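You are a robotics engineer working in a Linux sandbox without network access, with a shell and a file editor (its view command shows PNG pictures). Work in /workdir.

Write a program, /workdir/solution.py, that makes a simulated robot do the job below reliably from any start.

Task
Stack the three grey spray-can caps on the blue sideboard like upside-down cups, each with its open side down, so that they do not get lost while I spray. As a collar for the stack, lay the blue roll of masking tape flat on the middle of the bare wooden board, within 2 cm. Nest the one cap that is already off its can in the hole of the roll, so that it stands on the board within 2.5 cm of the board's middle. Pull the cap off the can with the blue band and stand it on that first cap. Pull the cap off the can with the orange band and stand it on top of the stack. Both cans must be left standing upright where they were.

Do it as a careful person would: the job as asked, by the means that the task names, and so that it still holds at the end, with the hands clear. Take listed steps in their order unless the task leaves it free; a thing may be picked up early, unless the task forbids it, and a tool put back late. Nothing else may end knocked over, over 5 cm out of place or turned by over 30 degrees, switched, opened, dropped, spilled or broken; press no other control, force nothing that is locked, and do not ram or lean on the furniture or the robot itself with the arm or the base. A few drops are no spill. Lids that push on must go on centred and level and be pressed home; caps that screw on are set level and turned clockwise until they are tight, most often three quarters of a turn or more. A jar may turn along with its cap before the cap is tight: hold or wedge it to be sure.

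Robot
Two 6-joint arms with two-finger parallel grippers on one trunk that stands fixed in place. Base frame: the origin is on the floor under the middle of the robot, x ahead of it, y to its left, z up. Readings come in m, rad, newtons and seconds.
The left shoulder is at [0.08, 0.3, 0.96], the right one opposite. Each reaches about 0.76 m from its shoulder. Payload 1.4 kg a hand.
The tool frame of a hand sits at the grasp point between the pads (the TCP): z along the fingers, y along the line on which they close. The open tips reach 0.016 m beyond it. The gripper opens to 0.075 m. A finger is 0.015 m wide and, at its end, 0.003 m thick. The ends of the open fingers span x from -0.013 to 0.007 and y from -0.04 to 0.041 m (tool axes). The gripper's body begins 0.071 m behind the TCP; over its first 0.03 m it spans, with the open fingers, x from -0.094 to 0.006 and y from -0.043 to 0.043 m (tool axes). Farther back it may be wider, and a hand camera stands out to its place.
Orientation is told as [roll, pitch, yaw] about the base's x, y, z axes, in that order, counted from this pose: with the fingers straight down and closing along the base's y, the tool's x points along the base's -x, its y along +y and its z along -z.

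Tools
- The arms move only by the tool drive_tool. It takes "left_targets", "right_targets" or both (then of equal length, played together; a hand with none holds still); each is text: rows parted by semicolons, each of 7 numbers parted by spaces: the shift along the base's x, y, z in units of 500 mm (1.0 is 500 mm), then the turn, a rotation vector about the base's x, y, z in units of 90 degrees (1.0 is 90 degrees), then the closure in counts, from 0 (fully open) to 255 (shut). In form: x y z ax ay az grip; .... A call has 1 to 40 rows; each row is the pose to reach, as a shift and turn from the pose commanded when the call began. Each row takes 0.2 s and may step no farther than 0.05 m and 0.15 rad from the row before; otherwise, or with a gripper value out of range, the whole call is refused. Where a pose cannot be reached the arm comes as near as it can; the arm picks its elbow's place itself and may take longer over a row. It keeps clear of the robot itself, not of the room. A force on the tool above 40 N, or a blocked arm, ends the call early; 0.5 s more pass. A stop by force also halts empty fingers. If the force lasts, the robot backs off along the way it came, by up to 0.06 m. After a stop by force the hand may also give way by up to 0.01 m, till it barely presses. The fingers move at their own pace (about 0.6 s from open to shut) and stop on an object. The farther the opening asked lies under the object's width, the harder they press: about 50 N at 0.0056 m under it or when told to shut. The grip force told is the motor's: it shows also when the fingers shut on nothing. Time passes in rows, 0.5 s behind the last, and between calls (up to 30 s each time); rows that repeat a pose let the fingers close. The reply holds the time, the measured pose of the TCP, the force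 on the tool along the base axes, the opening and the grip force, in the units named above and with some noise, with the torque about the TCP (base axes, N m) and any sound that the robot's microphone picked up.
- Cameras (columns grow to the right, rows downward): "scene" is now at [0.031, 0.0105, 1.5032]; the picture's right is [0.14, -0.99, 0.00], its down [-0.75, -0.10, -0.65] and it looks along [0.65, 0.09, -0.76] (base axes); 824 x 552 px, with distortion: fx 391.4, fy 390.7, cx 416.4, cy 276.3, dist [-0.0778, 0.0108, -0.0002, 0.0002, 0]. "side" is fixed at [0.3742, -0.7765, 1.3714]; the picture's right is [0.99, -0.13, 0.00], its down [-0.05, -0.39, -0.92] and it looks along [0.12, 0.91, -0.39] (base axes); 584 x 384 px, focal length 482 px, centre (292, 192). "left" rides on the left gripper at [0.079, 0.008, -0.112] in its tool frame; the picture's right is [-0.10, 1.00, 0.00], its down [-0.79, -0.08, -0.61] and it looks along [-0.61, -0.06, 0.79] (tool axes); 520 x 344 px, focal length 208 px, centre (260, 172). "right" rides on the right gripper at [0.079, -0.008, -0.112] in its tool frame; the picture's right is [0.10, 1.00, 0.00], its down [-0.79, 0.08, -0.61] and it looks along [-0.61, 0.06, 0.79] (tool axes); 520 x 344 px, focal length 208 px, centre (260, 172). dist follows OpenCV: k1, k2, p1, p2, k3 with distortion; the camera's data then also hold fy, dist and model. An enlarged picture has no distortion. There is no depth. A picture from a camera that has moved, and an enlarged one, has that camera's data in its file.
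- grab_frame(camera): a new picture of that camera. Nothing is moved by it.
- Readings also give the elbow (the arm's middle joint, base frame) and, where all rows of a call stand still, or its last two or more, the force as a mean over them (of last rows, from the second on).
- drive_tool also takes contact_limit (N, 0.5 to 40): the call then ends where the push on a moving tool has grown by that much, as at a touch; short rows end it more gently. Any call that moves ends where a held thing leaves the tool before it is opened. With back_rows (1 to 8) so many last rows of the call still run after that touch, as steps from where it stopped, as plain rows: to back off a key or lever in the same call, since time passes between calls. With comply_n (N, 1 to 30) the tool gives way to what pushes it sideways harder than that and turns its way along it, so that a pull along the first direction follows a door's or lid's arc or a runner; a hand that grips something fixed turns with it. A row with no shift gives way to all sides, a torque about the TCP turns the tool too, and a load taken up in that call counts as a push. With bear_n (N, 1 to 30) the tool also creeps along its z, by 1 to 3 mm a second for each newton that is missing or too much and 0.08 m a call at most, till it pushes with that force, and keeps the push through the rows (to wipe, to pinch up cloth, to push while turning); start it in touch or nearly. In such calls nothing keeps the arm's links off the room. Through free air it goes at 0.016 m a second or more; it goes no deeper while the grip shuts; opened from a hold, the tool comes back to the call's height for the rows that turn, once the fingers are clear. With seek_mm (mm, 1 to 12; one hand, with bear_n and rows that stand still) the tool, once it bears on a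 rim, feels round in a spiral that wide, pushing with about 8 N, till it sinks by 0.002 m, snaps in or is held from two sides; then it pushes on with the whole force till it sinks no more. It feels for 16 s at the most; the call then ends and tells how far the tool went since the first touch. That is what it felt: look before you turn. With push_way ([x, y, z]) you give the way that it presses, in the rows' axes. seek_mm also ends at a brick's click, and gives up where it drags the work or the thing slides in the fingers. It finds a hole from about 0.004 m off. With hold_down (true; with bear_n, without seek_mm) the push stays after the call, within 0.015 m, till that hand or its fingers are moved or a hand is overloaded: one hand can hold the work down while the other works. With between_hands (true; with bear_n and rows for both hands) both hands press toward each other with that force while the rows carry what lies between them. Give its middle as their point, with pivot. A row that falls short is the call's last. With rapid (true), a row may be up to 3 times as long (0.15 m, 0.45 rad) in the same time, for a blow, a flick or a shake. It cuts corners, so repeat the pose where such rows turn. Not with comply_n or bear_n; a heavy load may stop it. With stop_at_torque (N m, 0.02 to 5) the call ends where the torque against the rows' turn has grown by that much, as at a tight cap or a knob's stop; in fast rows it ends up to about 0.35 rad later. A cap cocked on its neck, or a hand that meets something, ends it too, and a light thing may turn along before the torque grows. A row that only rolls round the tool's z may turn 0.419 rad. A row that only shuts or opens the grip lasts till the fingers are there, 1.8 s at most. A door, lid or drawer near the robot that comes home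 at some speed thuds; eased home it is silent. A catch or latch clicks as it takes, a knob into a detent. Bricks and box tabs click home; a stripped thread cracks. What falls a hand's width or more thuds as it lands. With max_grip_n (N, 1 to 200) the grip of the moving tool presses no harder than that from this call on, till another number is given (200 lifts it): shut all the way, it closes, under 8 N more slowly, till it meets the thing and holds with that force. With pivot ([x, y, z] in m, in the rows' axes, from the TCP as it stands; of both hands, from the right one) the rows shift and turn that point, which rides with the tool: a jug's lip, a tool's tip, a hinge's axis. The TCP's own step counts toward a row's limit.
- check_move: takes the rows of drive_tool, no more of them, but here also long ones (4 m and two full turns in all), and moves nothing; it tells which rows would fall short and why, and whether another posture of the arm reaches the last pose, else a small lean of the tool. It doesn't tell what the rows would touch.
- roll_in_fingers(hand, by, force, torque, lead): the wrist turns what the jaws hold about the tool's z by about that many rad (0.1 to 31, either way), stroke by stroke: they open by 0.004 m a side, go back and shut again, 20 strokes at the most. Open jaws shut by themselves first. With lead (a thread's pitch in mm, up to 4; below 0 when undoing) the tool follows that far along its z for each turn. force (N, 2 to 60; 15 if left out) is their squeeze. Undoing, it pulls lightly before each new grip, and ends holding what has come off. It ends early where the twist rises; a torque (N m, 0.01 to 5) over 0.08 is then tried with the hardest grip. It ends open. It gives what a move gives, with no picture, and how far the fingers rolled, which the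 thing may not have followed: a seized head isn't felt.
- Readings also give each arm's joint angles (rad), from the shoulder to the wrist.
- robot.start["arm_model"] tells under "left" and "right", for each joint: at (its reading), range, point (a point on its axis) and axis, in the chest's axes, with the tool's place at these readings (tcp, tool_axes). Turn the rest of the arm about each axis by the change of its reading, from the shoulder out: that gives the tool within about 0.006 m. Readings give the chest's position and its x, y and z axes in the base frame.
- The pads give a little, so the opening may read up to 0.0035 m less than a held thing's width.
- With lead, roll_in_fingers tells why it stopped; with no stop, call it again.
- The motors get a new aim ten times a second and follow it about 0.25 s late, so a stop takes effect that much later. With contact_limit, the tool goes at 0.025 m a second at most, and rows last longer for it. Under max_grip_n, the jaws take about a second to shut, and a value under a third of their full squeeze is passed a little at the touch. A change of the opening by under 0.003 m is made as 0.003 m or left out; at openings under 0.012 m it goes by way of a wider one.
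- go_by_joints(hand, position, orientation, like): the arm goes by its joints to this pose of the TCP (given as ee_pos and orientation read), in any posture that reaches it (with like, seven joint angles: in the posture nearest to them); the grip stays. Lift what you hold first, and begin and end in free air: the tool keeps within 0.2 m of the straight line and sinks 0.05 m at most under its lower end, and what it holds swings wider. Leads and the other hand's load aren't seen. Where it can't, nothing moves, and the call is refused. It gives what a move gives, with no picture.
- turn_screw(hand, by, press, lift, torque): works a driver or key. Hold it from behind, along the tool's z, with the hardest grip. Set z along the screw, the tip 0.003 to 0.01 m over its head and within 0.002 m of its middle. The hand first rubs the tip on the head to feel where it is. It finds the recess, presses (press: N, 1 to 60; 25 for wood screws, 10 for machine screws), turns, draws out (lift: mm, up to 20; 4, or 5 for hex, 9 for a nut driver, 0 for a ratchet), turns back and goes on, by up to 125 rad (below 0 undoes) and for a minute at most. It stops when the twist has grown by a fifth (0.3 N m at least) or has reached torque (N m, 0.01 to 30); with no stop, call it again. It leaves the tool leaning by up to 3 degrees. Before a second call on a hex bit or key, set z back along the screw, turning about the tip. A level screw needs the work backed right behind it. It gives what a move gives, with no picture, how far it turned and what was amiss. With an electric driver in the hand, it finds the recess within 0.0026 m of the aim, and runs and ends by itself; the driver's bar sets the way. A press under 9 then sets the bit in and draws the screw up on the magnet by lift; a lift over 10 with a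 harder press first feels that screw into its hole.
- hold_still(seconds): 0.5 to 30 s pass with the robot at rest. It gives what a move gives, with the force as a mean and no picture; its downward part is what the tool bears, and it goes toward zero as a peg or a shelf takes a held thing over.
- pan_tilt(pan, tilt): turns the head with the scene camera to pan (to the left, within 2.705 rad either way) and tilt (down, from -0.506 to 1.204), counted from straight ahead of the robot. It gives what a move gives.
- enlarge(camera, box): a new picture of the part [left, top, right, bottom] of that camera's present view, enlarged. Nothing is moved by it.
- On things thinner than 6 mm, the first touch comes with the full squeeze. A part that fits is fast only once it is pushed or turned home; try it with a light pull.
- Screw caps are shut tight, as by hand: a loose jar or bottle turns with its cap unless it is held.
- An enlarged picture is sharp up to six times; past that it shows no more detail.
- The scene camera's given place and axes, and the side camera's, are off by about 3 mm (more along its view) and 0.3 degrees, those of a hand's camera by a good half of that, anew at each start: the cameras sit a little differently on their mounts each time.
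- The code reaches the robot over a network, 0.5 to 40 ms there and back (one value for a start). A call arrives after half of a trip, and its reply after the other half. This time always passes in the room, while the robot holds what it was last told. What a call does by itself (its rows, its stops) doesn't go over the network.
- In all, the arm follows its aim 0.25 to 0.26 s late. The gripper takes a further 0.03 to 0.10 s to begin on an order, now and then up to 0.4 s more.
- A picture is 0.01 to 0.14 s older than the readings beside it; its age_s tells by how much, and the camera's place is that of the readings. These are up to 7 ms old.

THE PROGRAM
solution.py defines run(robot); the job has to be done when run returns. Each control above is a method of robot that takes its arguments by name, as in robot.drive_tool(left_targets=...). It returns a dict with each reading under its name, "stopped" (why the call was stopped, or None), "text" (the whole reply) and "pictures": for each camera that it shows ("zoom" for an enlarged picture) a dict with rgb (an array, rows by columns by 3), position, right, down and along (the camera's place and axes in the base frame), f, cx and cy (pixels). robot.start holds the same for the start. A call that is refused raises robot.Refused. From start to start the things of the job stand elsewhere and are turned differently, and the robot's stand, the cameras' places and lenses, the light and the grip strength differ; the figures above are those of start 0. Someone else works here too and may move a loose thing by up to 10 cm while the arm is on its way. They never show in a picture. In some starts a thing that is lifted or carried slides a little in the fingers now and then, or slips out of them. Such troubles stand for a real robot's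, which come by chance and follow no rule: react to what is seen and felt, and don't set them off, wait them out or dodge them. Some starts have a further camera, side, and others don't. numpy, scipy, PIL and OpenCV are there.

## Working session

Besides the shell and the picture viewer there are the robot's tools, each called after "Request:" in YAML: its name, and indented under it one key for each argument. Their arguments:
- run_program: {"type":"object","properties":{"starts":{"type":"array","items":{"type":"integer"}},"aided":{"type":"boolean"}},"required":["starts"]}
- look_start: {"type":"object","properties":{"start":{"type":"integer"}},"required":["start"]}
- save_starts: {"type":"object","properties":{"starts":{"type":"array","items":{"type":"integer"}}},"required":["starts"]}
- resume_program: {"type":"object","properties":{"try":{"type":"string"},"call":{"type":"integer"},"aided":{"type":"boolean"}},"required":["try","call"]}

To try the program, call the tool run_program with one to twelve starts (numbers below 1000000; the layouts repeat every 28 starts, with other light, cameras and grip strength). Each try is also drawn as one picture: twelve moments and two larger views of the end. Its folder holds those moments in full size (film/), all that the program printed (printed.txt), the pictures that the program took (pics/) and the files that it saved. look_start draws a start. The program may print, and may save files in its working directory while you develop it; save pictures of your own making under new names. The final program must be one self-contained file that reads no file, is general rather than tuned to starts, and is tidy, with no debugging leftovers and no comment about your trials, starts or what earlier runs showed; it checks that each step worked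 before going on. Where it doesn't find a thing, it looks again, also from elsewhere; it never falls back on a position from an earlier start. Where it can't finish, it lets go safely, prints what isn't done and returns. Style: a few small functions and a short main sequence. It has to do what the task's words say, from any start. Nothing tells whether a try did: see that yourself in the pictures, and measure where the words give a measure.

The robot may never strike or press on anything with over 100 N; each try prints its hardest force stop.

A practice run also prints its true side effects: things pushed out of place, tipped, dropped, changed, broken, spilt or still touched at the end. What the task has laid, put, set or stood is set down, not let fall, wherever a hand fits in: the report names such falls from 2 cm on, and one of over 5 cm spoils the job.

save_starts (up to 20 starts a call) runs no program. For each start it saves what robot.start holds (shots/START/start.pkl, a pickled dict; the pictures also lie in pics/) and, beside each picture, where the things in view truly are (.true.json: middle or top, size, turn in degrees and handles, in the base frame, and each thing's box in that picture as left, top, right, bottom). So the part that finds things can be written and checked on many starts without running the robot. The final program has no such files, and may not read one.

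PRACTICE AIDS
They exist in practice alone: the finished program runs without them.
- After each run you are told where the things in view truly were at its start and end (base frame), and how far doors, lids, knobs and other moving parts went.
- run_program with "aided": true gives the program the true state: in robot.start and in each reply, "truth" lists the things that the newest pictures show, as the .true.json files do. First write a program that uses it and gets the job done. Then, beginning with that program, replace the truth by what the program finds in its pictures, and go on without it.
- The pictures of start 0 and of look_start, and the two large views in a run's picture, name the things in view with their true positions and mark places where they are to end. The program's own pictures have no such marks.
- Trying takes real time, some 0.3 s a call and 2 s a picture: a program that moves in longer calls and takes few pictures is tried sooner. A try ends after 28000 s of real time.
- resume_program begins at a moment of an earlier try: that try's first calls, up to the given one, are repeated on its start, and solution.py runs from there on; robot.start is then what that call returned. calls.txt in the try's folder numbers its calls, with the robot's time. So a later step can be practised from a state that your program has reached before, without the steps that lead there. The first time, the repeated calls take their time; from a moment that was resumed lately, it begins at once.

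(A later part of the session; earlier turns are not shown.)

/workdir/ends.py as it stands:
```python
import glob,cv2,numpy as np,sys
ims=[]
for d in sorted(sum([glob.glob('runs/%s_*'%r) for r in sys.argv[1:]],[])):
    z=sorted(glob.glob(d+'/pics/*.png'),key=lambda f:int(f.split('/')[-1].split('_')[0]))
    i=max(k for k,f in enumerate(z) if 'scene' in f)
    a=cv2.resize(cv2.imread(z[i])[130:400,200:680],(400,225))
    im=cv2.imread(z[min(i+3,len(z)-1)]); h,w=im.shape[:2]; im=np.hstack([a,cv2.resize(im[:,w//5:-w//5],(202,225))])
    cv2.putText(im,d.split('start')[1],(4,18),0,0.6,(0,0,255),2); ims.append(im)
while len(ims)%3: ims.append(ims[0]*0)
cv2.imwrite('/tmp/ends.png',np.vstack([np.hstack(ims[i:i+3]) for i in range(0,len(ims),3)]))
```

Request:
run_program:
  starts: [868,870,872,873,875,876,878,879,881,883,884,886]

```text
start 868: the program ran to its end; ended at 537 s after 458 calls; force stops 0; side effects: none; picture: runs/076_start868/film.png
truly, at the start (base frame, m): masking tape middle [0.41, 0.242, 0.812], turned -73.0 degrees; bare sample board middle [0.649, -0.065, 0.809], turned -98.0 degrees; lid middle [0.44, -0.03, 0.826], turned 90.0 degrees; spray can middle [0.568, 0.252, 0.889], turned -36.0 degrees; lid middle [0.568, 0.252, 0.973], turned -36.0 degrees; spray can middle [0.551, -0.222, 0.889], turned 77.0 degrees; lid middle [0.551, -0.222, 0.973], turned 77.0 degrees; dial middle [0.45, 0.45, 0.848], turned to 0.0 degrees (shut 0.0, open 355.0); kitchen timer middle [0.45, 0.45, 0.817], turned 90.0 degrees; kitchen scale middle [0.64, 0.4, 0.809], turned 90.0 degrees; hand vacuum middle [0.52, -0.521, 0.876], turned 100.0 degrees; top sideboard drawer middle [0.474, -0.15, 0.63], slid to 0.0 (shut 0.0, open 0.308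)
truly, at the end (base frame, m): masking tape middle [0.651, -0.065, 0.83], turned -107.0 degrees; bare sample board middle [0.649, -0.065, 0.809], turned -98.0 degrees; lid middle [0.651, -0.065, 0.844], turned 77.0 degrees; spray can middle [0.566, 0.249, 0.889], turned -35.0 degrees; lid middle [0.652, -0.067, 0.895], turned 160.0 degrees; spray can middle [0.548, -0.221, 0.889], turned 77.0 degrees; lid middle [0.651, -0.067, 0.947], turned -138.0 degrees; hand vacuum power button middle [0.506, -0.442, 0.952], slid to -0.0 (shut 0.0, open 0.002); dial middle [0.45, 0.45, 0.848], turned to 0.0 degrees (shut 0.0, open 355.0); kitchen timer middle [0.45, 0.45, 0.817], turned 90.0 degrees; hand vacuum middle [0.52, -0.521, 0.876], turned 100.0 degrees; kitchen scale middle [0.64, 0.4, 0.809], turned 90.0 degrees
truly, parts that move: dial turns from 0 (shut) to 355 (open) degrees: 0 at the start, 0 to 0 on the way, 0 at the end; top sideboard drawer slides from 0 (shut) to 308 (open) mm: 0 at the start, 0 to 0 on the way, 0 at the end; hand vacuum power button slides from 0 (shut) to 2 (open) mm: -0 at the start, -0 to -0 on the way, -0 at the end; kitchen scale tare button slides from 0 (shut) to 2 (open) mm: -0 at the start, -0 to -0 on the way, -0 at the end; left sideboard door turns from 0 (shut) to 108 (open) degrees: 0 at the start, 0 to 0 on the way, 0 at the end
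The caps are stacked in the roll and both cans are in their places.

start 870: the program ran to its end; ended at 495 s after 438 calls; force stops 0; side effects: none; picture: runs/076_start870/film.png
truly, at the start (base frame, m): masking tape middle [0.393, 0.141, 0.812], turned -116.0 degrees; bare sample board middle [0.625, -0.028, 0.809], turned -175.0 degrees; lid middle [0.456, -0.03, 0.826], turned 90.0 degrees; spray can middle [0.542, 0.22, 0.889], turned 155.0 degrees; lid middle [0.542, 0.22, 0.973], turned 155.0 degrees; spray can middle [0.402, -0.178, 0.889], turned 166.0 degrees; lid middle [0.402, -0.178, 0.973], turned 166.0 degrees; dial middle [0.466, 0.45, 0.848], turned to 0.0 degrees (shut 0.0, open 355.0); kitchen timer middle [0.466, 0.45, 0.817], turned 90.0 degrees; hand vacuum middle [0.52, -0.521, 0.876], turned 100.0 degrees; kitchen scale middle [0.656, 0.4, 0.809], turned 90.0 degrees; top sideboard drawer middle [0.474, -0.15, 0.63], slid to 0.0 (shut 0.0, open 0.308)
truly, at the end (base frame, m): masking tape middle [0.626, -0.025, 0.83], turned -122.0 degrees; bare sample board middle [0.625, -0.028, 0.809], turned -175.0 degrees; lid middle [0.626, -0.023, 0.844], turned 100.0 degrees; spray can middle [0.542, 0.218, 0.889], turned 155.0 degrees; lid middle [0.627, -0.021, 0.895], turned 31.0 degrees; spray can middle [0.405, -0.179, 0.889], turned 167.0 degrees; lid middle [0.627, -0.021, 0.947], turned -98.0 degrees; hand vacuum power button middle [0.506, -0.442, 0.952], slid to -0.0 (shut 0.0, open 0.002); dial middle [0.466, 0.45, 0.848], turned to 0.0 degrees (shut 0.0, open 355.0); kitchen timer middle [0.466, 0.45, 0.817], turned 90.0 degrees; hand vacuum middle [0.52, -0.521, 0.876], turned 100.0 degrees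; kitchen scale middle [0.656, 0.4, 0.809], turned 90.0 degrees
truly, parts that move: dial turns from 0 (shut) to 355 (open) degrees: 0 at the start, 0 to 0 on the way, 0 at the end; top sideboard drawer slides from 0 (shut) to 308 (open) mm: 0 at the start, 0 to 0 on the way, 0 at the end; hand vacuum power button slides from 0 (shut) to 2 (open) mm: -0 at the start, -0 to -0 on the way, -0 at the end; left sideboard door turns from 0 (shut) to 108 (open) degrees: 0 at the start, 0 to 0 on the way, 0 at the end; kitchen scale tare button slides from 0 (shut) to 2 (open) mm: -0 at the start, -0 to -0 on the way, -0 at the end
The caps are stacked in the roll and both cans are in their places.

start 872: the program ran to its end; ended at 571 s after 506 calls; force stops 0; side effects: none; picture: runs/076_start872/film.png
truly, at the start (base frame, m): masking tape middle [0.458, 0.023, 0.812], turned 27.0 degrees; bare sample board middle [0.655, 0.04, 0.809], turned 165.0 degrees; lid middle [0.46, -0.104, 0.826], turned 90.0 degrees; spray can middle [0.491, 0.164, 0.889], turned -99.0 degrees; lid middle [0.491, 0.164, 0.973], turned -99.0 degrees; spray can middle [0.577, -0.186, 0.889], turned -125.0 degrees; lid middle [0.577, -0.186, 0.973], turned -125.0 degrees; dial middle [0.47, 0.376, 0.848], turned to 0.0 degrees (shut 0.0, open 355.0); kitchen timer middle [0.47, 0.376, 0.817], turned 90.0 degrees; hand vacuum power button middle [0.556, -0.442, 0.952], slid to -0.0 (shut 0.0, open 0.002); hand vacuum middle [0.57, -0.521, 0.876], turned 100.0 degrees; kitchen scale middle [0.66, 0.326, 0.809], turned 90.0 degrees; top sideboard drawer middle [0.524, -0.15, 0.63], slid to 0.0 (shut 0.0, open 0.308); kitchen scale tare button middle [0.746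, 0.381, 0.819], slid to -0.0 (shut 0.0, open 0.002)
truly, at the end (base frame, m): masking tape middle [0.65, 0.041, 0.83], turned 37.0 degrees; bare sample board middle [0.655, 0.04, 0.809], turned 165.0 degrees; lid middle [0.65, 0.04, 0.844], turned 136.0 degrees; spray can middle [0.491, 0.159, 0.889], turned -98.0 degrees; lid middle [0.653, 0.035, 0.895], turned 100.0 degrees; spray can middle [0.575, -0.185, 0.889], turned -51.0 degrees; lid middle [0.653, 0.038, 0.947], turned 84.0 degrees; hand vacuum power button middle [0.556, -0.442, 0.952], slid to -0.0 (shut 0.0, open 0.002); dial middle [0.47, 0.376, 0.848], turned to 0.0 degrees (shut 0.0, open 355.0); kitchen timer middle [0.47, 0.376, 0.817], turned 90.0 degrees; hand vacuum middle [0.57, -0.521, 0.876], turned 100.0 degrees
truly, parts that move: dial turns from 0 (shut) to 355 (open) degrees: 0 at the start, 0 to 0 on the way, 0 at the end; hand vacuum power button slides from 0 (shut) to 2 (open) mm: -0 at the start, -0 to -0 on the way, -0 at the end; top sideboard drawer slides from 0 (shut) to 308 (open) mm: 0 at the start, 0 to 0 on the way, 0 at the end; kitchen scale tare button slides from 0 (shut) to 2 (open) mm: -0 at the start, -0 to -0 on the way, -0 at the end
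Setback: the right arm did not get there.
The caps are stacked in the roll and both cans are in their places.

start 873: the program ran to its end; ended at 652 s after 594 calls; force stops 0; side effects: none; picture: runs/076_start873/film.png
truly, at the start (base frame, m): masking tape middle [0.445, 0.148, 0.812], turned 115.0 degrees; bare sample board middle [0.731, -0.073, 0.809], turned 101.0 degrees; lid middle [0.503, -0.03, 0.826], turned 90.0 degrees; spray can middle [0.472, 0.29, 0.889], turned 139.0 degrees; lid middle [0.472, 0.29, 0.973], turned 139.0 degrees; spray can middle [0.527, -0.163, 0.889], turned -160.0 degrees; lid middle [0.527, -0.163, 0.973], turned -160.0 degrees; hand vacuum power button middle [0.556, -0.442, 0.952], slid to -0.0 (shut 0.0, open 0.002); hand vacuum middle [0.57, -0.521, 0.876], turned 100.0 degrees; top sideboard drawer middle [0.524, -0.15, 0.63], slid to 0.0 (shut 0.0, open 0.308); kitchen scale middle [0.703, 0.4, 0.809], turned 90.0 degrees
truly, at the end (base frame, m): masking tape middle [0.722, -0.074, 0.83], turned 59.0 degrees; bare sample board middle [0.731, -0.073, 0.809], turned 101.0 degrees; lid middle [0.722, -0.073, 0.844], turned 77.0 degrees; spray can middle [0.469, 0.293, 0.889], turned 137.0 degrees; lid middle [0.719, -0.072, 0.895], turned 22.0 degrees; spray can middle [0.53, -0.154, 0.889], turned -161.0 degrees; lid middle [0.72, -0.072, 0.947], turned -30.0 degrees; hand vacuum power button middle [0.556, -0.442, 0.952], slid to -0.0 (shut 0.0, open 0.002); dial middle [0.513, 0.45, 0.848], turned to 0.0 degrees (shut 0.0, open 355.0); kitchen timer middle [0.513, 0.45, 0.817], turned 90.0 degrees; hand vacuum middle [0.57, -0.521, 0.876], turned 100.0 degrees
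truly, parts that move: hand vacuum power button slides from 0 (shut) to 2 (open) mm: -0 at the start, -0 to -0 on the way, -0 at the end; top sideboard drawer slides from 0 (shut) to 308 (open) mm: 0 at the start, 0 to 0 on the way, 0 at the end; dial turns from 0 (shut) to 355 (open) degrees: 0 at the start, 0 to 0 on the way, 0 at the end; left sideboard door turns from 0 (shut) to 108 (open) degrees: 0 at the start, 0 to 0 on the way, 0 at the end; kitchen scale tare button slides from 0 (shut) to 2 (open) mm: -0 at the start, -0 to -0 on the way, -0 at the end
Setback: the can has slid in the fingers.
The caps are stacked in the roll and both cans are in their places.

start 875: the program ran to its end; ended at 521 s after 468 calls; force stops 0; side effects: none; picture: runs/076_start875/film.png
truly, at the start (base frame, m): masking tape middle [0.392, 0.026, 0.812], turned -177.0 degrees; bare sample board middle [0.619, 0.082, 0.809], turned 80.0 degrees; lid middle [0.41, -0.078, 0.826], turned 90.0 degrees; spray can middle [0.389, 0.293, 0.889], turned -77.0 degrees; lid middle [0.389, 0.293, 0.973], turned -77.0 degrees; spray can middle [0.517, -0.133, 0.889], turned -66.0 degrees; lid middle [0.517, -0.133, 0.973], turned -66.0 degrees; dial middle [0.42, 0.402, 0.848], turned to 0.0 degrees (shut 0.0, open 355.0); kitchen timer middle [0.42, 0.402, 0.817], turned 90.0 degrees; hand vacuum power button middle [0.506, -0.392, 0.952], slid to -0.0 (shut 0.0, open 0.002); hand vacuum middle [0.52, -0.471, 0.876], turned 100.0 degrees; kitchen scale middle [0.61, 0.352, 0.809], turned 90.0 degrees; kitchen scale tare button middle [0.696, 0.407, 0.819], slid to -0.0 (shut 0.0, open 0.002); top sideboard drawer middle [0.474, -0.1, 0.63], slid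 to 0.0 (shut 0.0, open 0.308)
truly, at the end (base frame, m): masking tape middle [0.62, 0.08, 0.83], turned -155.0 degrees; bare sample board middle [0.619, 0.082, 0.809], turned 80.0 degrees; lid middle [0.62, 0.08, 0.844], turned 116.0 degrees; spray can middle [0.39, 0.291, 0.889], turned -77.0 degrees; lid middle [0.62, 0.079, 0.895], turned 108.0 degrees; spray can middle [0.517, -0.133, 0.889], turned -67.0 degrees; lid middle [0.619, 0.08, 0.947], turned 106.0 degrees; hand vacuum power button middle [0.506, -0.392, 0.952], slid to -0.0 (shut 0.0, open 0.002); dial middle [0.42, 0.402, 0.848], turned to 0.0 degrees (shut 0.0, open 355.0); kitchen timer middle [0.42, 0.402, 0.817], turned 90.0 degrees; hand vacuum middle [0.52, -0.471, 0.876], turned 100.0 degrees; kitchen scale middle [0.61, 0.352, 0.809], turned 90.0 degrees
truly, parts that move: dial turns from 0 (shut) to 355 (open) degrees: 0 at the start, 0 to 0 on the way, 0 at the end; hand vacuum power button slides from 0 (shut) to 2 (open) mm: -0 at the start, -0 to -0 on the way, -0 at the end; kitchen scale tare button slides from 0 (shut) to 2 (open) mm: -0 at the start, -0 to -0 on the way, -0 at the end; top sideboard drawer slides from 0 (shut) to 308 (open) mm: 0 at the start, 0 to 0 on the way, 0 at the end
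The caps are stacked in the roll and both cans are in their places.

start 876: the program ran to its end; ended at 586 s after 513 calls; force stops 0; side effects: none; picture: runs/076_start876/film.png
truly, at the start (base frame, m): masking tape middle [0.446, 0.061, 0.812], turned 180.0 degrees; bare sample board middle [0.683, 0.104, 0.809], turned 57.0 degrees; lid middle [0.46, -0.097, 0.826], turned 90.0 degrees; spray can middle [0.411, 0.205, 0.889], turned 178.0 degrees; lid middle [0.411, 0.205, 0.973], turned 178.0 degrees; spray can middle [0.483, -0.228, 0.889], turned 30.0 degrees; lid middle [0.483, -0.228, 0.973], turned 30.0 degrees; dial middle [0.47, 0.383, 0.848], turned to 0.0 degrees (shut 0.0, open 355.0); kitchen timer middle [0.47, 0.383, 0.817], turned 90.0 degrees; kitchen scale middle [0.66, 0.333, 0.809], turned 90.0 degrees; kitchen scale tare button middle [0.746, 0.388, 0.819], slid to -0.0 (shut 0.0, open 0.002); hand vacuum middle [0.57, -0.521, 0.876], turned 100.0 degrees; top sideboard drawer middle [0.524, -0.15, 0.63], slid to 0.0 (shut 0.0, open 0.308)
truly, at the end (base frame, m): masking tape middle [0.677, 0.103, 0.83], turned -174.0 degrees; bare sample board middle [0.683, 0.104, 0.809], turned 57.0 degrees; lid middle [0.677, 0.105, 0.844], turned 127.0 degrees; spray can middle [0.412, 0.202, 0.889], turned 178.0 degrees; lid middle [0.675, 0.106, 0.895], turned 37.0 degrees; spray can middle [0.482, -0.228, 0.889], turned 29.0 degrees; lid middle [0.678, 0.105, 0.947], turned -158.0 degrees; hand vacuum power button middle [0.556, -0.442, 0.952], slid to -0.0 (shut 0.0, open 0.002); dial middle [0.47, 0.383, 0.848], turned to 0.0 degrees (shut 0.0, open 355.0); kitchen timer middle [0.47, 0.383, 0.817], turned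 90.0 degrees; hand vacuum middle [0.57, -0.521, 0.876], turned 100.0 degrees
truly, parts that move: dial turns from 0 (shut) to 355 (open) degrees: 0 at the start, 0 to 0 on the way, 0 at the end; kitchen scale tare button slides from 0 (shut) to 2 (open) mm: -0 at the start, -0 to -0 on the way, -0 at the end; top sideboard drawer slides from 0 (shut) to 308 (open) mm: 0 at the start, 0 to 0 on the way, 0 at the end; hand vacuum power button slides from 0 (shut) to 2 (open) mm: -0 at the start, -0 to -0 on the way, -0 at the end
The caps are stacked in the roll and both cans are in their places.

start 878: the program ran to its end; ended at 660 s after 537 calls; force stops 0; side effects: none; picture: runs/076_start878/film.png
truly, at the start (base frame, m): masking tape middle [0.475, 0.014, 0.812], turned -90.0 degrees; bare sample board middle [0.699, -0.035, 0.809], turned 73.0 degrees; lid middle [0.46, -0.093, 0.826], turned 90.0 degrees; spray can middle [0.417, 0.182, 0.889], turned 137.0 degrees; lid middle [0.417, 0.182, 0.973], turned 137.0 degrees; spray can middle [0.412, -0.185, 0.889], turned 65.0 degrees; lid middle [0.412, -0.185, 0.973], turned 65.0 degrees; dial middle [0.47, 0.387, 0.848], turned to 0.0 degrees (shut 0.0, open 355.0); kitchen timer middle [0.47, 0.387, 0.817], turned 90.0 degrees; kitchen scale middle [0.66, 0.337, 0.809], turned 90.0 degrees; top sideboard drawer middle [0.524, -0.25, 0.63], slid to 0.0 (shut 0.0, open 0.308); hand vacuum power button middle [0.556, -0.542, 0.952], slid to -0.0 (shut 0.0, open 0.002); hand vacuum middle [0.57, -0.621, 0.876], turned 100.0 degrees; kitchen scale tare button middle [0.746, 0.392, 0.819], slid to -0.0 (shut 0.0, open 0.002)
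truly, at the end (base frame, m): masking tape middle [0.69, -0.037, 0.83], turned -81.0 degrees; bare sample board middle [0.699, -0.035, 0.809], turned 72.0 degrees; lid middle [0.69, -0.038, 0.844], turned 85.0 degrees; spray can middle [0.418, 0.18, 0.889], turned 137.0 degrees; lid middle [0.692, -0.037, 0.895], turned -34.0 degrees; spray can middle [0.413, -0.181, 0.889], turned 62.0 degrees; lid middle [0.694, -0.037, 0.947], turned 141.0 degrees; dial middle [0.47, 0.387, 0.848], turned to 0.0 degrees (shut 0.0, open 355.0); hand vacuum power button middle [0.556, -0.542, 0.952], slid to -0.0 (shut 0.0, open 0.002); kitchen timer middle [0.47, 0.387, 0.817], turned 90.0 degrees; hand vacuum middle [0.57, -0.621, 0.876], turned 100.0 degrees
truly, parts that move: dial turns from 0 (shut) to 355 (open) degrees: 0 at the start, 0 to 0 on the way, 0 at the end; top sideboard drawer slides from 0 (shut) to 308 (open) mm: 0 at the start, 0 to 0 on the way, 0 at the end; hand vacuum power button slides from 0 (shut) to 2 (open) mm: -0 at the start, -0 to -0 on the way, -0 at the end; kitchen scale tare button slides from 0 (shut) to 2 (open) mm: -0 at the start, -0 to -0 on the way, -0 at the end; left sideboard door turns from 0 (shut) to 108 (open) degrees: 0 at the start, 0 to 0 on the way, 0 at the end
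The caps are stacked in the roll and both cans are in their places.

start 879: the program ran to its end; ended at 641 s after 536 calls; force stops 0; side effects: none; picture: runs/076_start879/film.png
truly, at the start (base frame, m): masking tape middle [0.431, 0.038, 0.812], turned -172.0 degrees; bare sample board middle [0.648, 0.01, 0.809], turned 140.0 degrees; lid middle [0.41, -0.112, 0.826], turned 90.0 degrees; spray can middle [0.41, 0.246, 0.889], turned -69.0 degrees; lid middle [0.41, 0.246, 0.973], turned -69.0 degrees; spray can middle [0.547, -0.209, 0.889], turned 38.0 degrees; lid middle [0.547, -0.209, 0.973], turned 38.0 degrees; dial middle [0.42, 0.368, 0.848], turned to 0.0 degrees (shut 0.0, open 355.0); kitchen timer middle [0.42, 0.368, 0.817], turned 90.0 degrees; kitchen scale middle [0.61, 0.318, 0.809], turned 90.0 degrees; top sideboard drawer middle [0.474, -0.3, 0.63], slid to 0.0 (shut 0.0, open 0.308); hand vacuum power button middle [0.506, -0.592, 0.952], slid to -0.0 (shut 0.0, open 0.002); hand vacuum middle [0.52, -0.671, 0.876], turned 100.0 degrees
truly, at the end (base frame, m): masking tape middle [0.654, 0.009, 0.83], turned -139.0 degrees; bare sample board middle [0.648, 0.01, 0.809], turned 140.0 degrees; lid middle [0.653, 0.012, 0.844], turned 113.0 degrees; spray can middle [0.409, 0.245, 0.889], turned -69.0 degrees; lid middle [0.653, 0.01, 0.895], turned 112.0 degrees; spray can middle [0.549, -0.208, 0.889], turned 37.0 degrees; lid middle [0.652, 0.01, 0.947], turned 156.0 degrees; dial middle [0.42, 0.368, 0.848], turned to 0.0 degrees (shut 0.0, open 355.0); kitchen timer middle [0.42, 0.368, 0.817], turned 90.0 degrees; hand vacuum power button middle [0.506, -0.592, 0.952], slid to -0.0 (shut 0.0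, open 0.002); hand vacuum middle [0.52, -0.671, 0.876], turned 100.0 degrees; kitchen scale middle [0.61, 0.318, 0.809], turned 90.0 degrees
truly, parts that move: dial turns from 0 (shut) to 355 (open) degrees: 0 at the start, 0 to 0 on the way, 0 at the end; top sideboard drawer slides from 0 (shut) to 308 (open) mm: 0 at the start, 0 to 0 on the way, 0 at the end; hand vacuum power button slides from 0 (shut) to 2 (open) mm: -0 at the start, -0 to -0 on the way, -0 at the end; kitchen scale tare button slides from 0 (shut) to 2 (open) mm: -0 at the start, -0 to -0 on the way, -0 at the end; left sideboard door turns from 0 (shut) to 108 (open) degrees: 0 at the start, 0 to 0 on the way, 0 at the end
Setback: the left hand does not see the thing where it was.
The caps are stacked in the roll and both cans are in their places.

start 881: the program ran to its end; ended at 531 s after 469 calls; force stops 0; side effects: none; picture: runs/076_start881/film.png
truly, at the start (base frame, m): masking tape middle [0.463, 0.042, 0.812], turned 106.0 degrees; bare sample board middle [0.699, -0.045, 0.809], turned -71.0 degrees; lid middle [0.46, -0.076, 0.826], turned 90.0 degrees; spray can middle [0.494, 0.275, 0.889], turned 101.0 degrees; lid middle [0.494, 0.275, 0.973], turned 101.0 degrees; spray can middle [0.517, -0.191, 0.889], turned -38.0 degrees; lid middle [0.517, -0.191, 0.973], turned -38.0 degrees; hand vacuum power button middle [0.556, -0.442, 0.952], slid to -0.0 (shut 0.0, open 0.002); hand vacuum middle [0.57, -0.521, 0.876], turned 100.0 degrees; top sideboard drawer middle [0.524, -0.15, 0.63], slid to 0.0 (shut 0.0, open 0.308); kitchen scale middle [0.66, 0.354, 0.809], turned 90.0 degrees
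truly, at the end (base frame, m): masking tape middle [0.69, -0.045, 0.83], turned 108.0 degrees; bare sample board middle [0.699, -0.045, 0.809], turned -71.0 degrees; lid middle [0.69, -0.047, 0.844], turned 68.0 degrees; spray can middle [0.493, 0.27, 0.889], turned 98.0 degrees; lid middle [0.689, -0.049, 0.895], turned -74.0 degrees; spray can middle [0.517, -0.188, 0.889], turned -38.0 degrees; lid middle [0.69, -0.05, 0.947], turned 115.0 degrees; hand vacuum power button middle [0.556, -0.442, 0.952], slid to -0.0 (shut 0.0, open 0.002); dial middle [0.47, 0.404, 0.848], turned to 0.0 degrees (shut 0.0, open 355.0); kitchen timer middle [0.47, 0.404, 0.817], turned 90.0 degrees; hand vacuum middle [0.57, -0.521, 0.876], turned 100.0 degrees
truly, parts that move: hand vacuum power button slides from 0 (shut) to 2 (open) mm: -0 at the start, -0 to -0 on the way, -0 at the end; top sideboard drawer slides from 0 (shut) to 308 (open) mm: 0 at the start, 0 to 0 on the way, 0 at the end; dial turns from 0 (shut) to 355 (open) degrees: 0 at the start, 0 to 0 on the way, 0 at the end; kitchen scale tare button slides from 0 (shut) to 2 (open) mm: -0 at the start, -0 to -0 on the way, -0 at the end
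The caps are stacked in the roll and both cans are in their places.

start 883: the program ran to its end; ended at 617 s after 569 calls; force stops 0; side effects: none; picture: runs/076_start883/film.png
truly, at the start (base frame, m): masking tape middle [0.48, 0.057, 0.812], turned 62.0 degrees; bare sample board middle [0.687, 0.102, 0.809], turned -92.0 degrees; lid middle [0.46, -0.065, 0.826], turned 90.0 degrees; spray can middle [0.481, 0.187, 0.889], turned 16.0 degrees; lid middle [0.481, 0.187, 0.973], turned 16.0 degrees; spray can middle [0.607, -0.122, 0.889], turned 89.0 degrees; lid middle [0.607, -0.122, 0.973], turned 89.0 degrees; dial middle [0.47, 0.415, 0.848], turned to 0.0 degrees (shut 0.0, open 355.0); kitchen timer middle [0.47, 0.415, 0.817], turned 90.0 degrees; hand vacuum middle [0.57, -0.521, 0.876], turned 100.0 degrees; kitchen scale middle [0.66, 0.365, 0.809], turned 90.0 degrees; top sideboard drawer middle [0.524, -0.15, 0.63], slid to 0.0 (shut 0.0, open 0.308); kitchen scale tare button middle [0.746, 0.42, 0.819], slid to -0.0 (shut 0.0, open 0.002)
truly, at the end (base frame, m): masking tape middle [0.681, 0.103, 0.83], turned 92.0 degrees; bare sample board middle [0.687, 0.102, 0.809], turned -92.0 degrees; lid middle [0.68, 0.103, 0.844], turned 138.0 degrees; spray can middle [0.484, 0.185, 0.889], turned 15.0 degrees; lid middle [0.678, 0.102, 0.895], turned -101.0 degrees; spray can middle [0.607, -0.121, 0.889], turned 89.0 degrees; lid middle [0.681, 0.102, 0.947], turned -112.0 degrees; dial middle [0.47, 0.415, 0.848], turned to 0.0 degrees (shut 0.0, open 355.0); hand vacuum power button middle [0.556, -0.442, 0.952], slid to -0.0 (shut 0.0, open 0.002); kitchen timer middle [0.47, 0.415, 0.817], turned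 90.0 degrees; hand vacuum middle [0.57, -0.521, 0.876], turned 100.0 degrees; kitchen scale middle [0.66, 0.365, 0.809], turned 90.0 degrees
truly, parts that move: dial turns from 0 (shut) to 355 (open) degrees: 0 at the start, 0 to 0 on the way, 0 at the end; top sideboard drawer slides from 0 (shut) to 308 (open) mm: 0 at the start, 0 to 0 on the way, 0 at the end; kitchen scale tare button slides from 0 (shut) to 2 (open) mm: -0 at the start, -0 to -0 on the way, -0 at the end; hand vacuum power button slides from 0 (shut) to 2 (open) mm: -0 at the start, -0 to -0 on the way, -0 at the end
The caps are stacked in the roll and both cans are in their places.

start 884: the program ran to its end; ended at 499 s after 415 calls; force stops 0; side effects: none; picture: runs/076_start884/film.png
truly, at the start (base frame, m): masking tape middle [0.371, 0.1, 0.812], turned 90.0 degrees; bare sample board middle [0.639, -0.023, 0.809], turned -85.0 degrees; lid middle [0.361, -0.03, 0.826], turned 90.0 degrees; spray can middle [0.389, 0.296, 0.889], turned 156.0 degrees; lid middle [0.389, 0.296, 0.973], turned 156.0 degrees; spray can middle [0.387, -0.172, 0.889], turned -43.0 degrees; lid middle [0.387, -0.172, 0.973], turned -43.0 degrees; dial middle [0.371, 0.45, 0.848], turned to 0.0 degrees (shut 0.0, open 355.0); kitchen timer middle [0.371, 0.45, 0.817], turned 90.0 degrees; kitchen scale middle [0.561, 0.4, 0.809], turned 90.0 degrees; hand vacuum middle [0.52, -0.521, 0.876], turned 100.0 degrees; kitchen scale tare button middle [0.647, 0.455, 0.819], slid to -0.0 (shut 0.0, open 0.002); top sideboard drawer middle [0.474, -0.15, 0.63], slid to 0.0 (shut 0.0, open 0.308)
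truly, at the end (base frame, m): masking tape middle [0.638, -0.023, 0.83], turned 69.0 degrees; bare sample board middle [0.639, -0.023, 0.809], turned -85.0 degrees; lid middle [0.639, -0.023, 0.844], turned 108.0 degrees; spray can middle [0.39, 0.296, 0.889], turned 157.0 degrees; lid middle [0.64, -0.022, 0.895], turned -37.0 degrees; spray can middle [0.384, -0.171, 0.889], turned -44.0 degrees; lid middle [0.642, -0.022, 0.947], turned -148.0 degrees; dial middle [0.371, 0.45, 0.848], turned to 0.0 degrees (shut 0.0, open 355.0); hand vacuum power button middle [0.506, -0.442, 0.952], slid to -0.0 (shut 0.0, open 0.002); kitchen timer middle [0.371, 0.45, 0.817], turned 90.0 degrees; hand vacuum middle [0.52, -0.521, 0.876], turned 100.0 degrees; kitchen scale middle [0.561, 0.4, 0.809], turned 90.0 degrees; kitchen scale tare button middle [0.647, 0.455, 0.819], slid to -0.0 (shut 0.0, open 0.002)
truly, parts that move: dial turns from 0 (shut) to 355 (open) degrees: 0 at the start, 0 to 0 on the way, 0 at the end; kitchen scale tare button slides from 0 (shut) to 2 (open) mm: -0 at the start, -0 to -0 on the way, -0 at the end; top sideboard drawer slides from 0 (shut) to 308 (open) mm: 0 at the start, 0 to 0 on the way, 0 at the end; hand vacuum power button slides from 0 (shut) to 2 (open) mm: -0 at the start, -0 to -0 on the way, -0 at the end; left sideboard door turns from 0 (shut) to 108 (open) degrees: 0 at the start, 0 to 0 on the way, 0 at the end
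The caps are stacked in the roll and both cans are in their places.

start 886: the program ran to its end; ended at 481 s after 420 calls; force stops 0; side effects: none; picture: runs/076_start886/film.png
truly, at the start (base frame, m): masking tape middle [0.47, 0.069, 0.812], turned 90.0 degrees; bare sample board middle [0.654, 0.066, 0.809], turned 15.0 degrees; lid middle [0.46, -0.061, 0.826], turned 90.0 degrees; spray can middle [0.474, 0.186, 0.889], turned 122.0 degrees; lid middle [0.474, 0.186, 0.973], turned 122.0 degrees; spray can middle [0.415, -0.207, 0.889], turned -85.0 degrees; lid middle [0.415, -0.207, 0.973], turned -85.0 degrees; dial middle [0.47, 0.419, 0.848], turned to 0.0 degrees (shut 0.0, open 355.0); kitchen timer middle [0.47, 0.419, 0.817], turned 90.0 degrees; hand vacuum middle [0.57, -0.421, 0.876], turned 100.0 degrees; hand vacuum power button middle [0.556, -0.342, 0.952], slid to -0.0 (shut 0.0, open 0.002); kitchen scale middle [0.66, 0.369, 0.809], turned 90.0 degrees
truly, at the end (base frame, m): masking tape middle [0.657, 0.066, 0.83], turned 110.0 degrees; bare sample board middle [0.654, 0.066, 0.809], turned 15.0 degrees; lid middle [0.655, 0.065, 0.844], turned 131.0 degrees; spray can middle [0.473, 0.184, 0.889], turned 123.0 degrees; lid middle [0.656, 0.065, 0.895], turned -30.0 degrees; spray can middle [0.414, -0.21, 0.889], turned -84.0 degrees; lid middle [0.658, 0.067, 0.947], turned 24.0 degrees; dial middle [0.47, 0.419, 0.848], turned to 0.0 degrees (shut 0.0, open 355.0); hand vacuum power button middle [0.556, -0.342, 0.952], slid to -0.0 (shut 0.0, open 0.002); kitchen timer middle [0.47, 0.419, 0.817], turned 90.0 degrees; hand vacuum middle [0.57, -0.421, 0.876], turned 100.0 degrees; kitchen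 scale middle [0.66, 0.369, 0.809], turned 90.0 degrees
truly, parts that move: dial turns from 0 (shut) to 355 (open) degrees: 0 at the start, 0 to 0 on the way, 0 at the end; hand vacuum power button slides from 0 (shut) to 2 (open) mm: -0 at the start, -0 to -0 on the way, -0 at the end; top sideboard drawer slides from 0 (shut) to 308 (open) mm: 0 at the start, 0 to 0 on the way, 0 at the end; kitchen scale tare button slides from 0 (shut) to 2 (open) mm: -0 at the start, -0 to -0 on the way, -0 at the end; middle sideboard drawer slides from 0 (shut) to 308 (open) mm: 0 at the start, 0 to 0 on the way, 0 at the end
The caps are stacked in the roll and both cans are in their places.
```

```bash
cd /workdir && cmp solution.py runs/076_start868/solution.py && cp solution.py good_076.py && rm -rf parts_v13 && cp -r parts parts_v13 && python3 ends.py 076 && echo saved; grep -nE "open\(|pickle|truth|import |sleep" solution.py; grep -nE "^\s*#" solution.py; grep -n "print(" solution.py
```

```text
saved
2:from contextlib import suppress
3:from itertools import product
5:import cv2
6:import numpy as np
7:from scipy.spatial.transform import Rotation
23:# ---------------------------------------------------------------- geometry
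102:# ---------------------------------------------------------------- seeing
343:# ---------------------------------------------------------------- finding the things
345:# Colours as log(red / green) and log(blue / green) beyond those of the sideboard's top, and their spread.
641:# ---------------------------------------------------------------- the arms
940:# ---------------------------------------------------------------- planning
1068:# ---------------------------------------------------------------- handling things
1221:# ---------------------------------------------------------------- the cans
1323:# ---------------------------------------------------------------- the roll and the stack
1427:# ---------------------------------------------------------------- pulling the caps off
1519:# ---------------------------------------------------------------- the job
1581:                return print("The caps are stacked in the roll and both cans are in their places.")
1587:            print(f"Setback: {trouble}.")
1593:    print(f"The job is not done: {wanting}, and the stack has {len(world.stack)} of its three caps.")
```

View /tmp/ends.png

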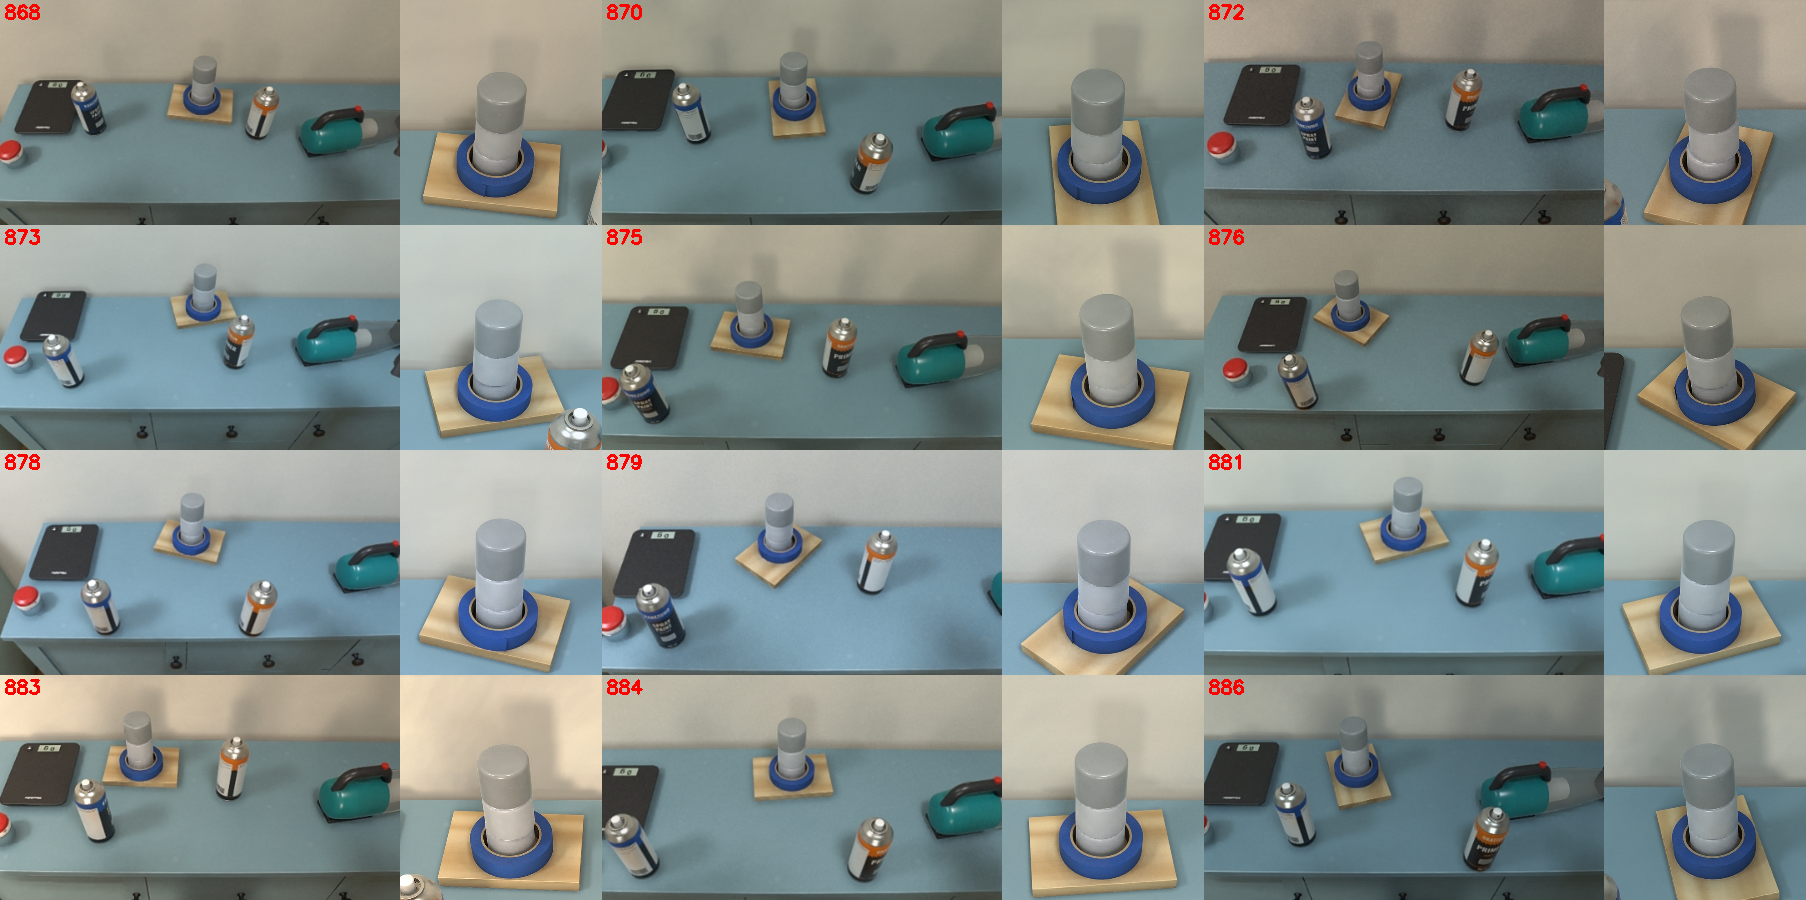

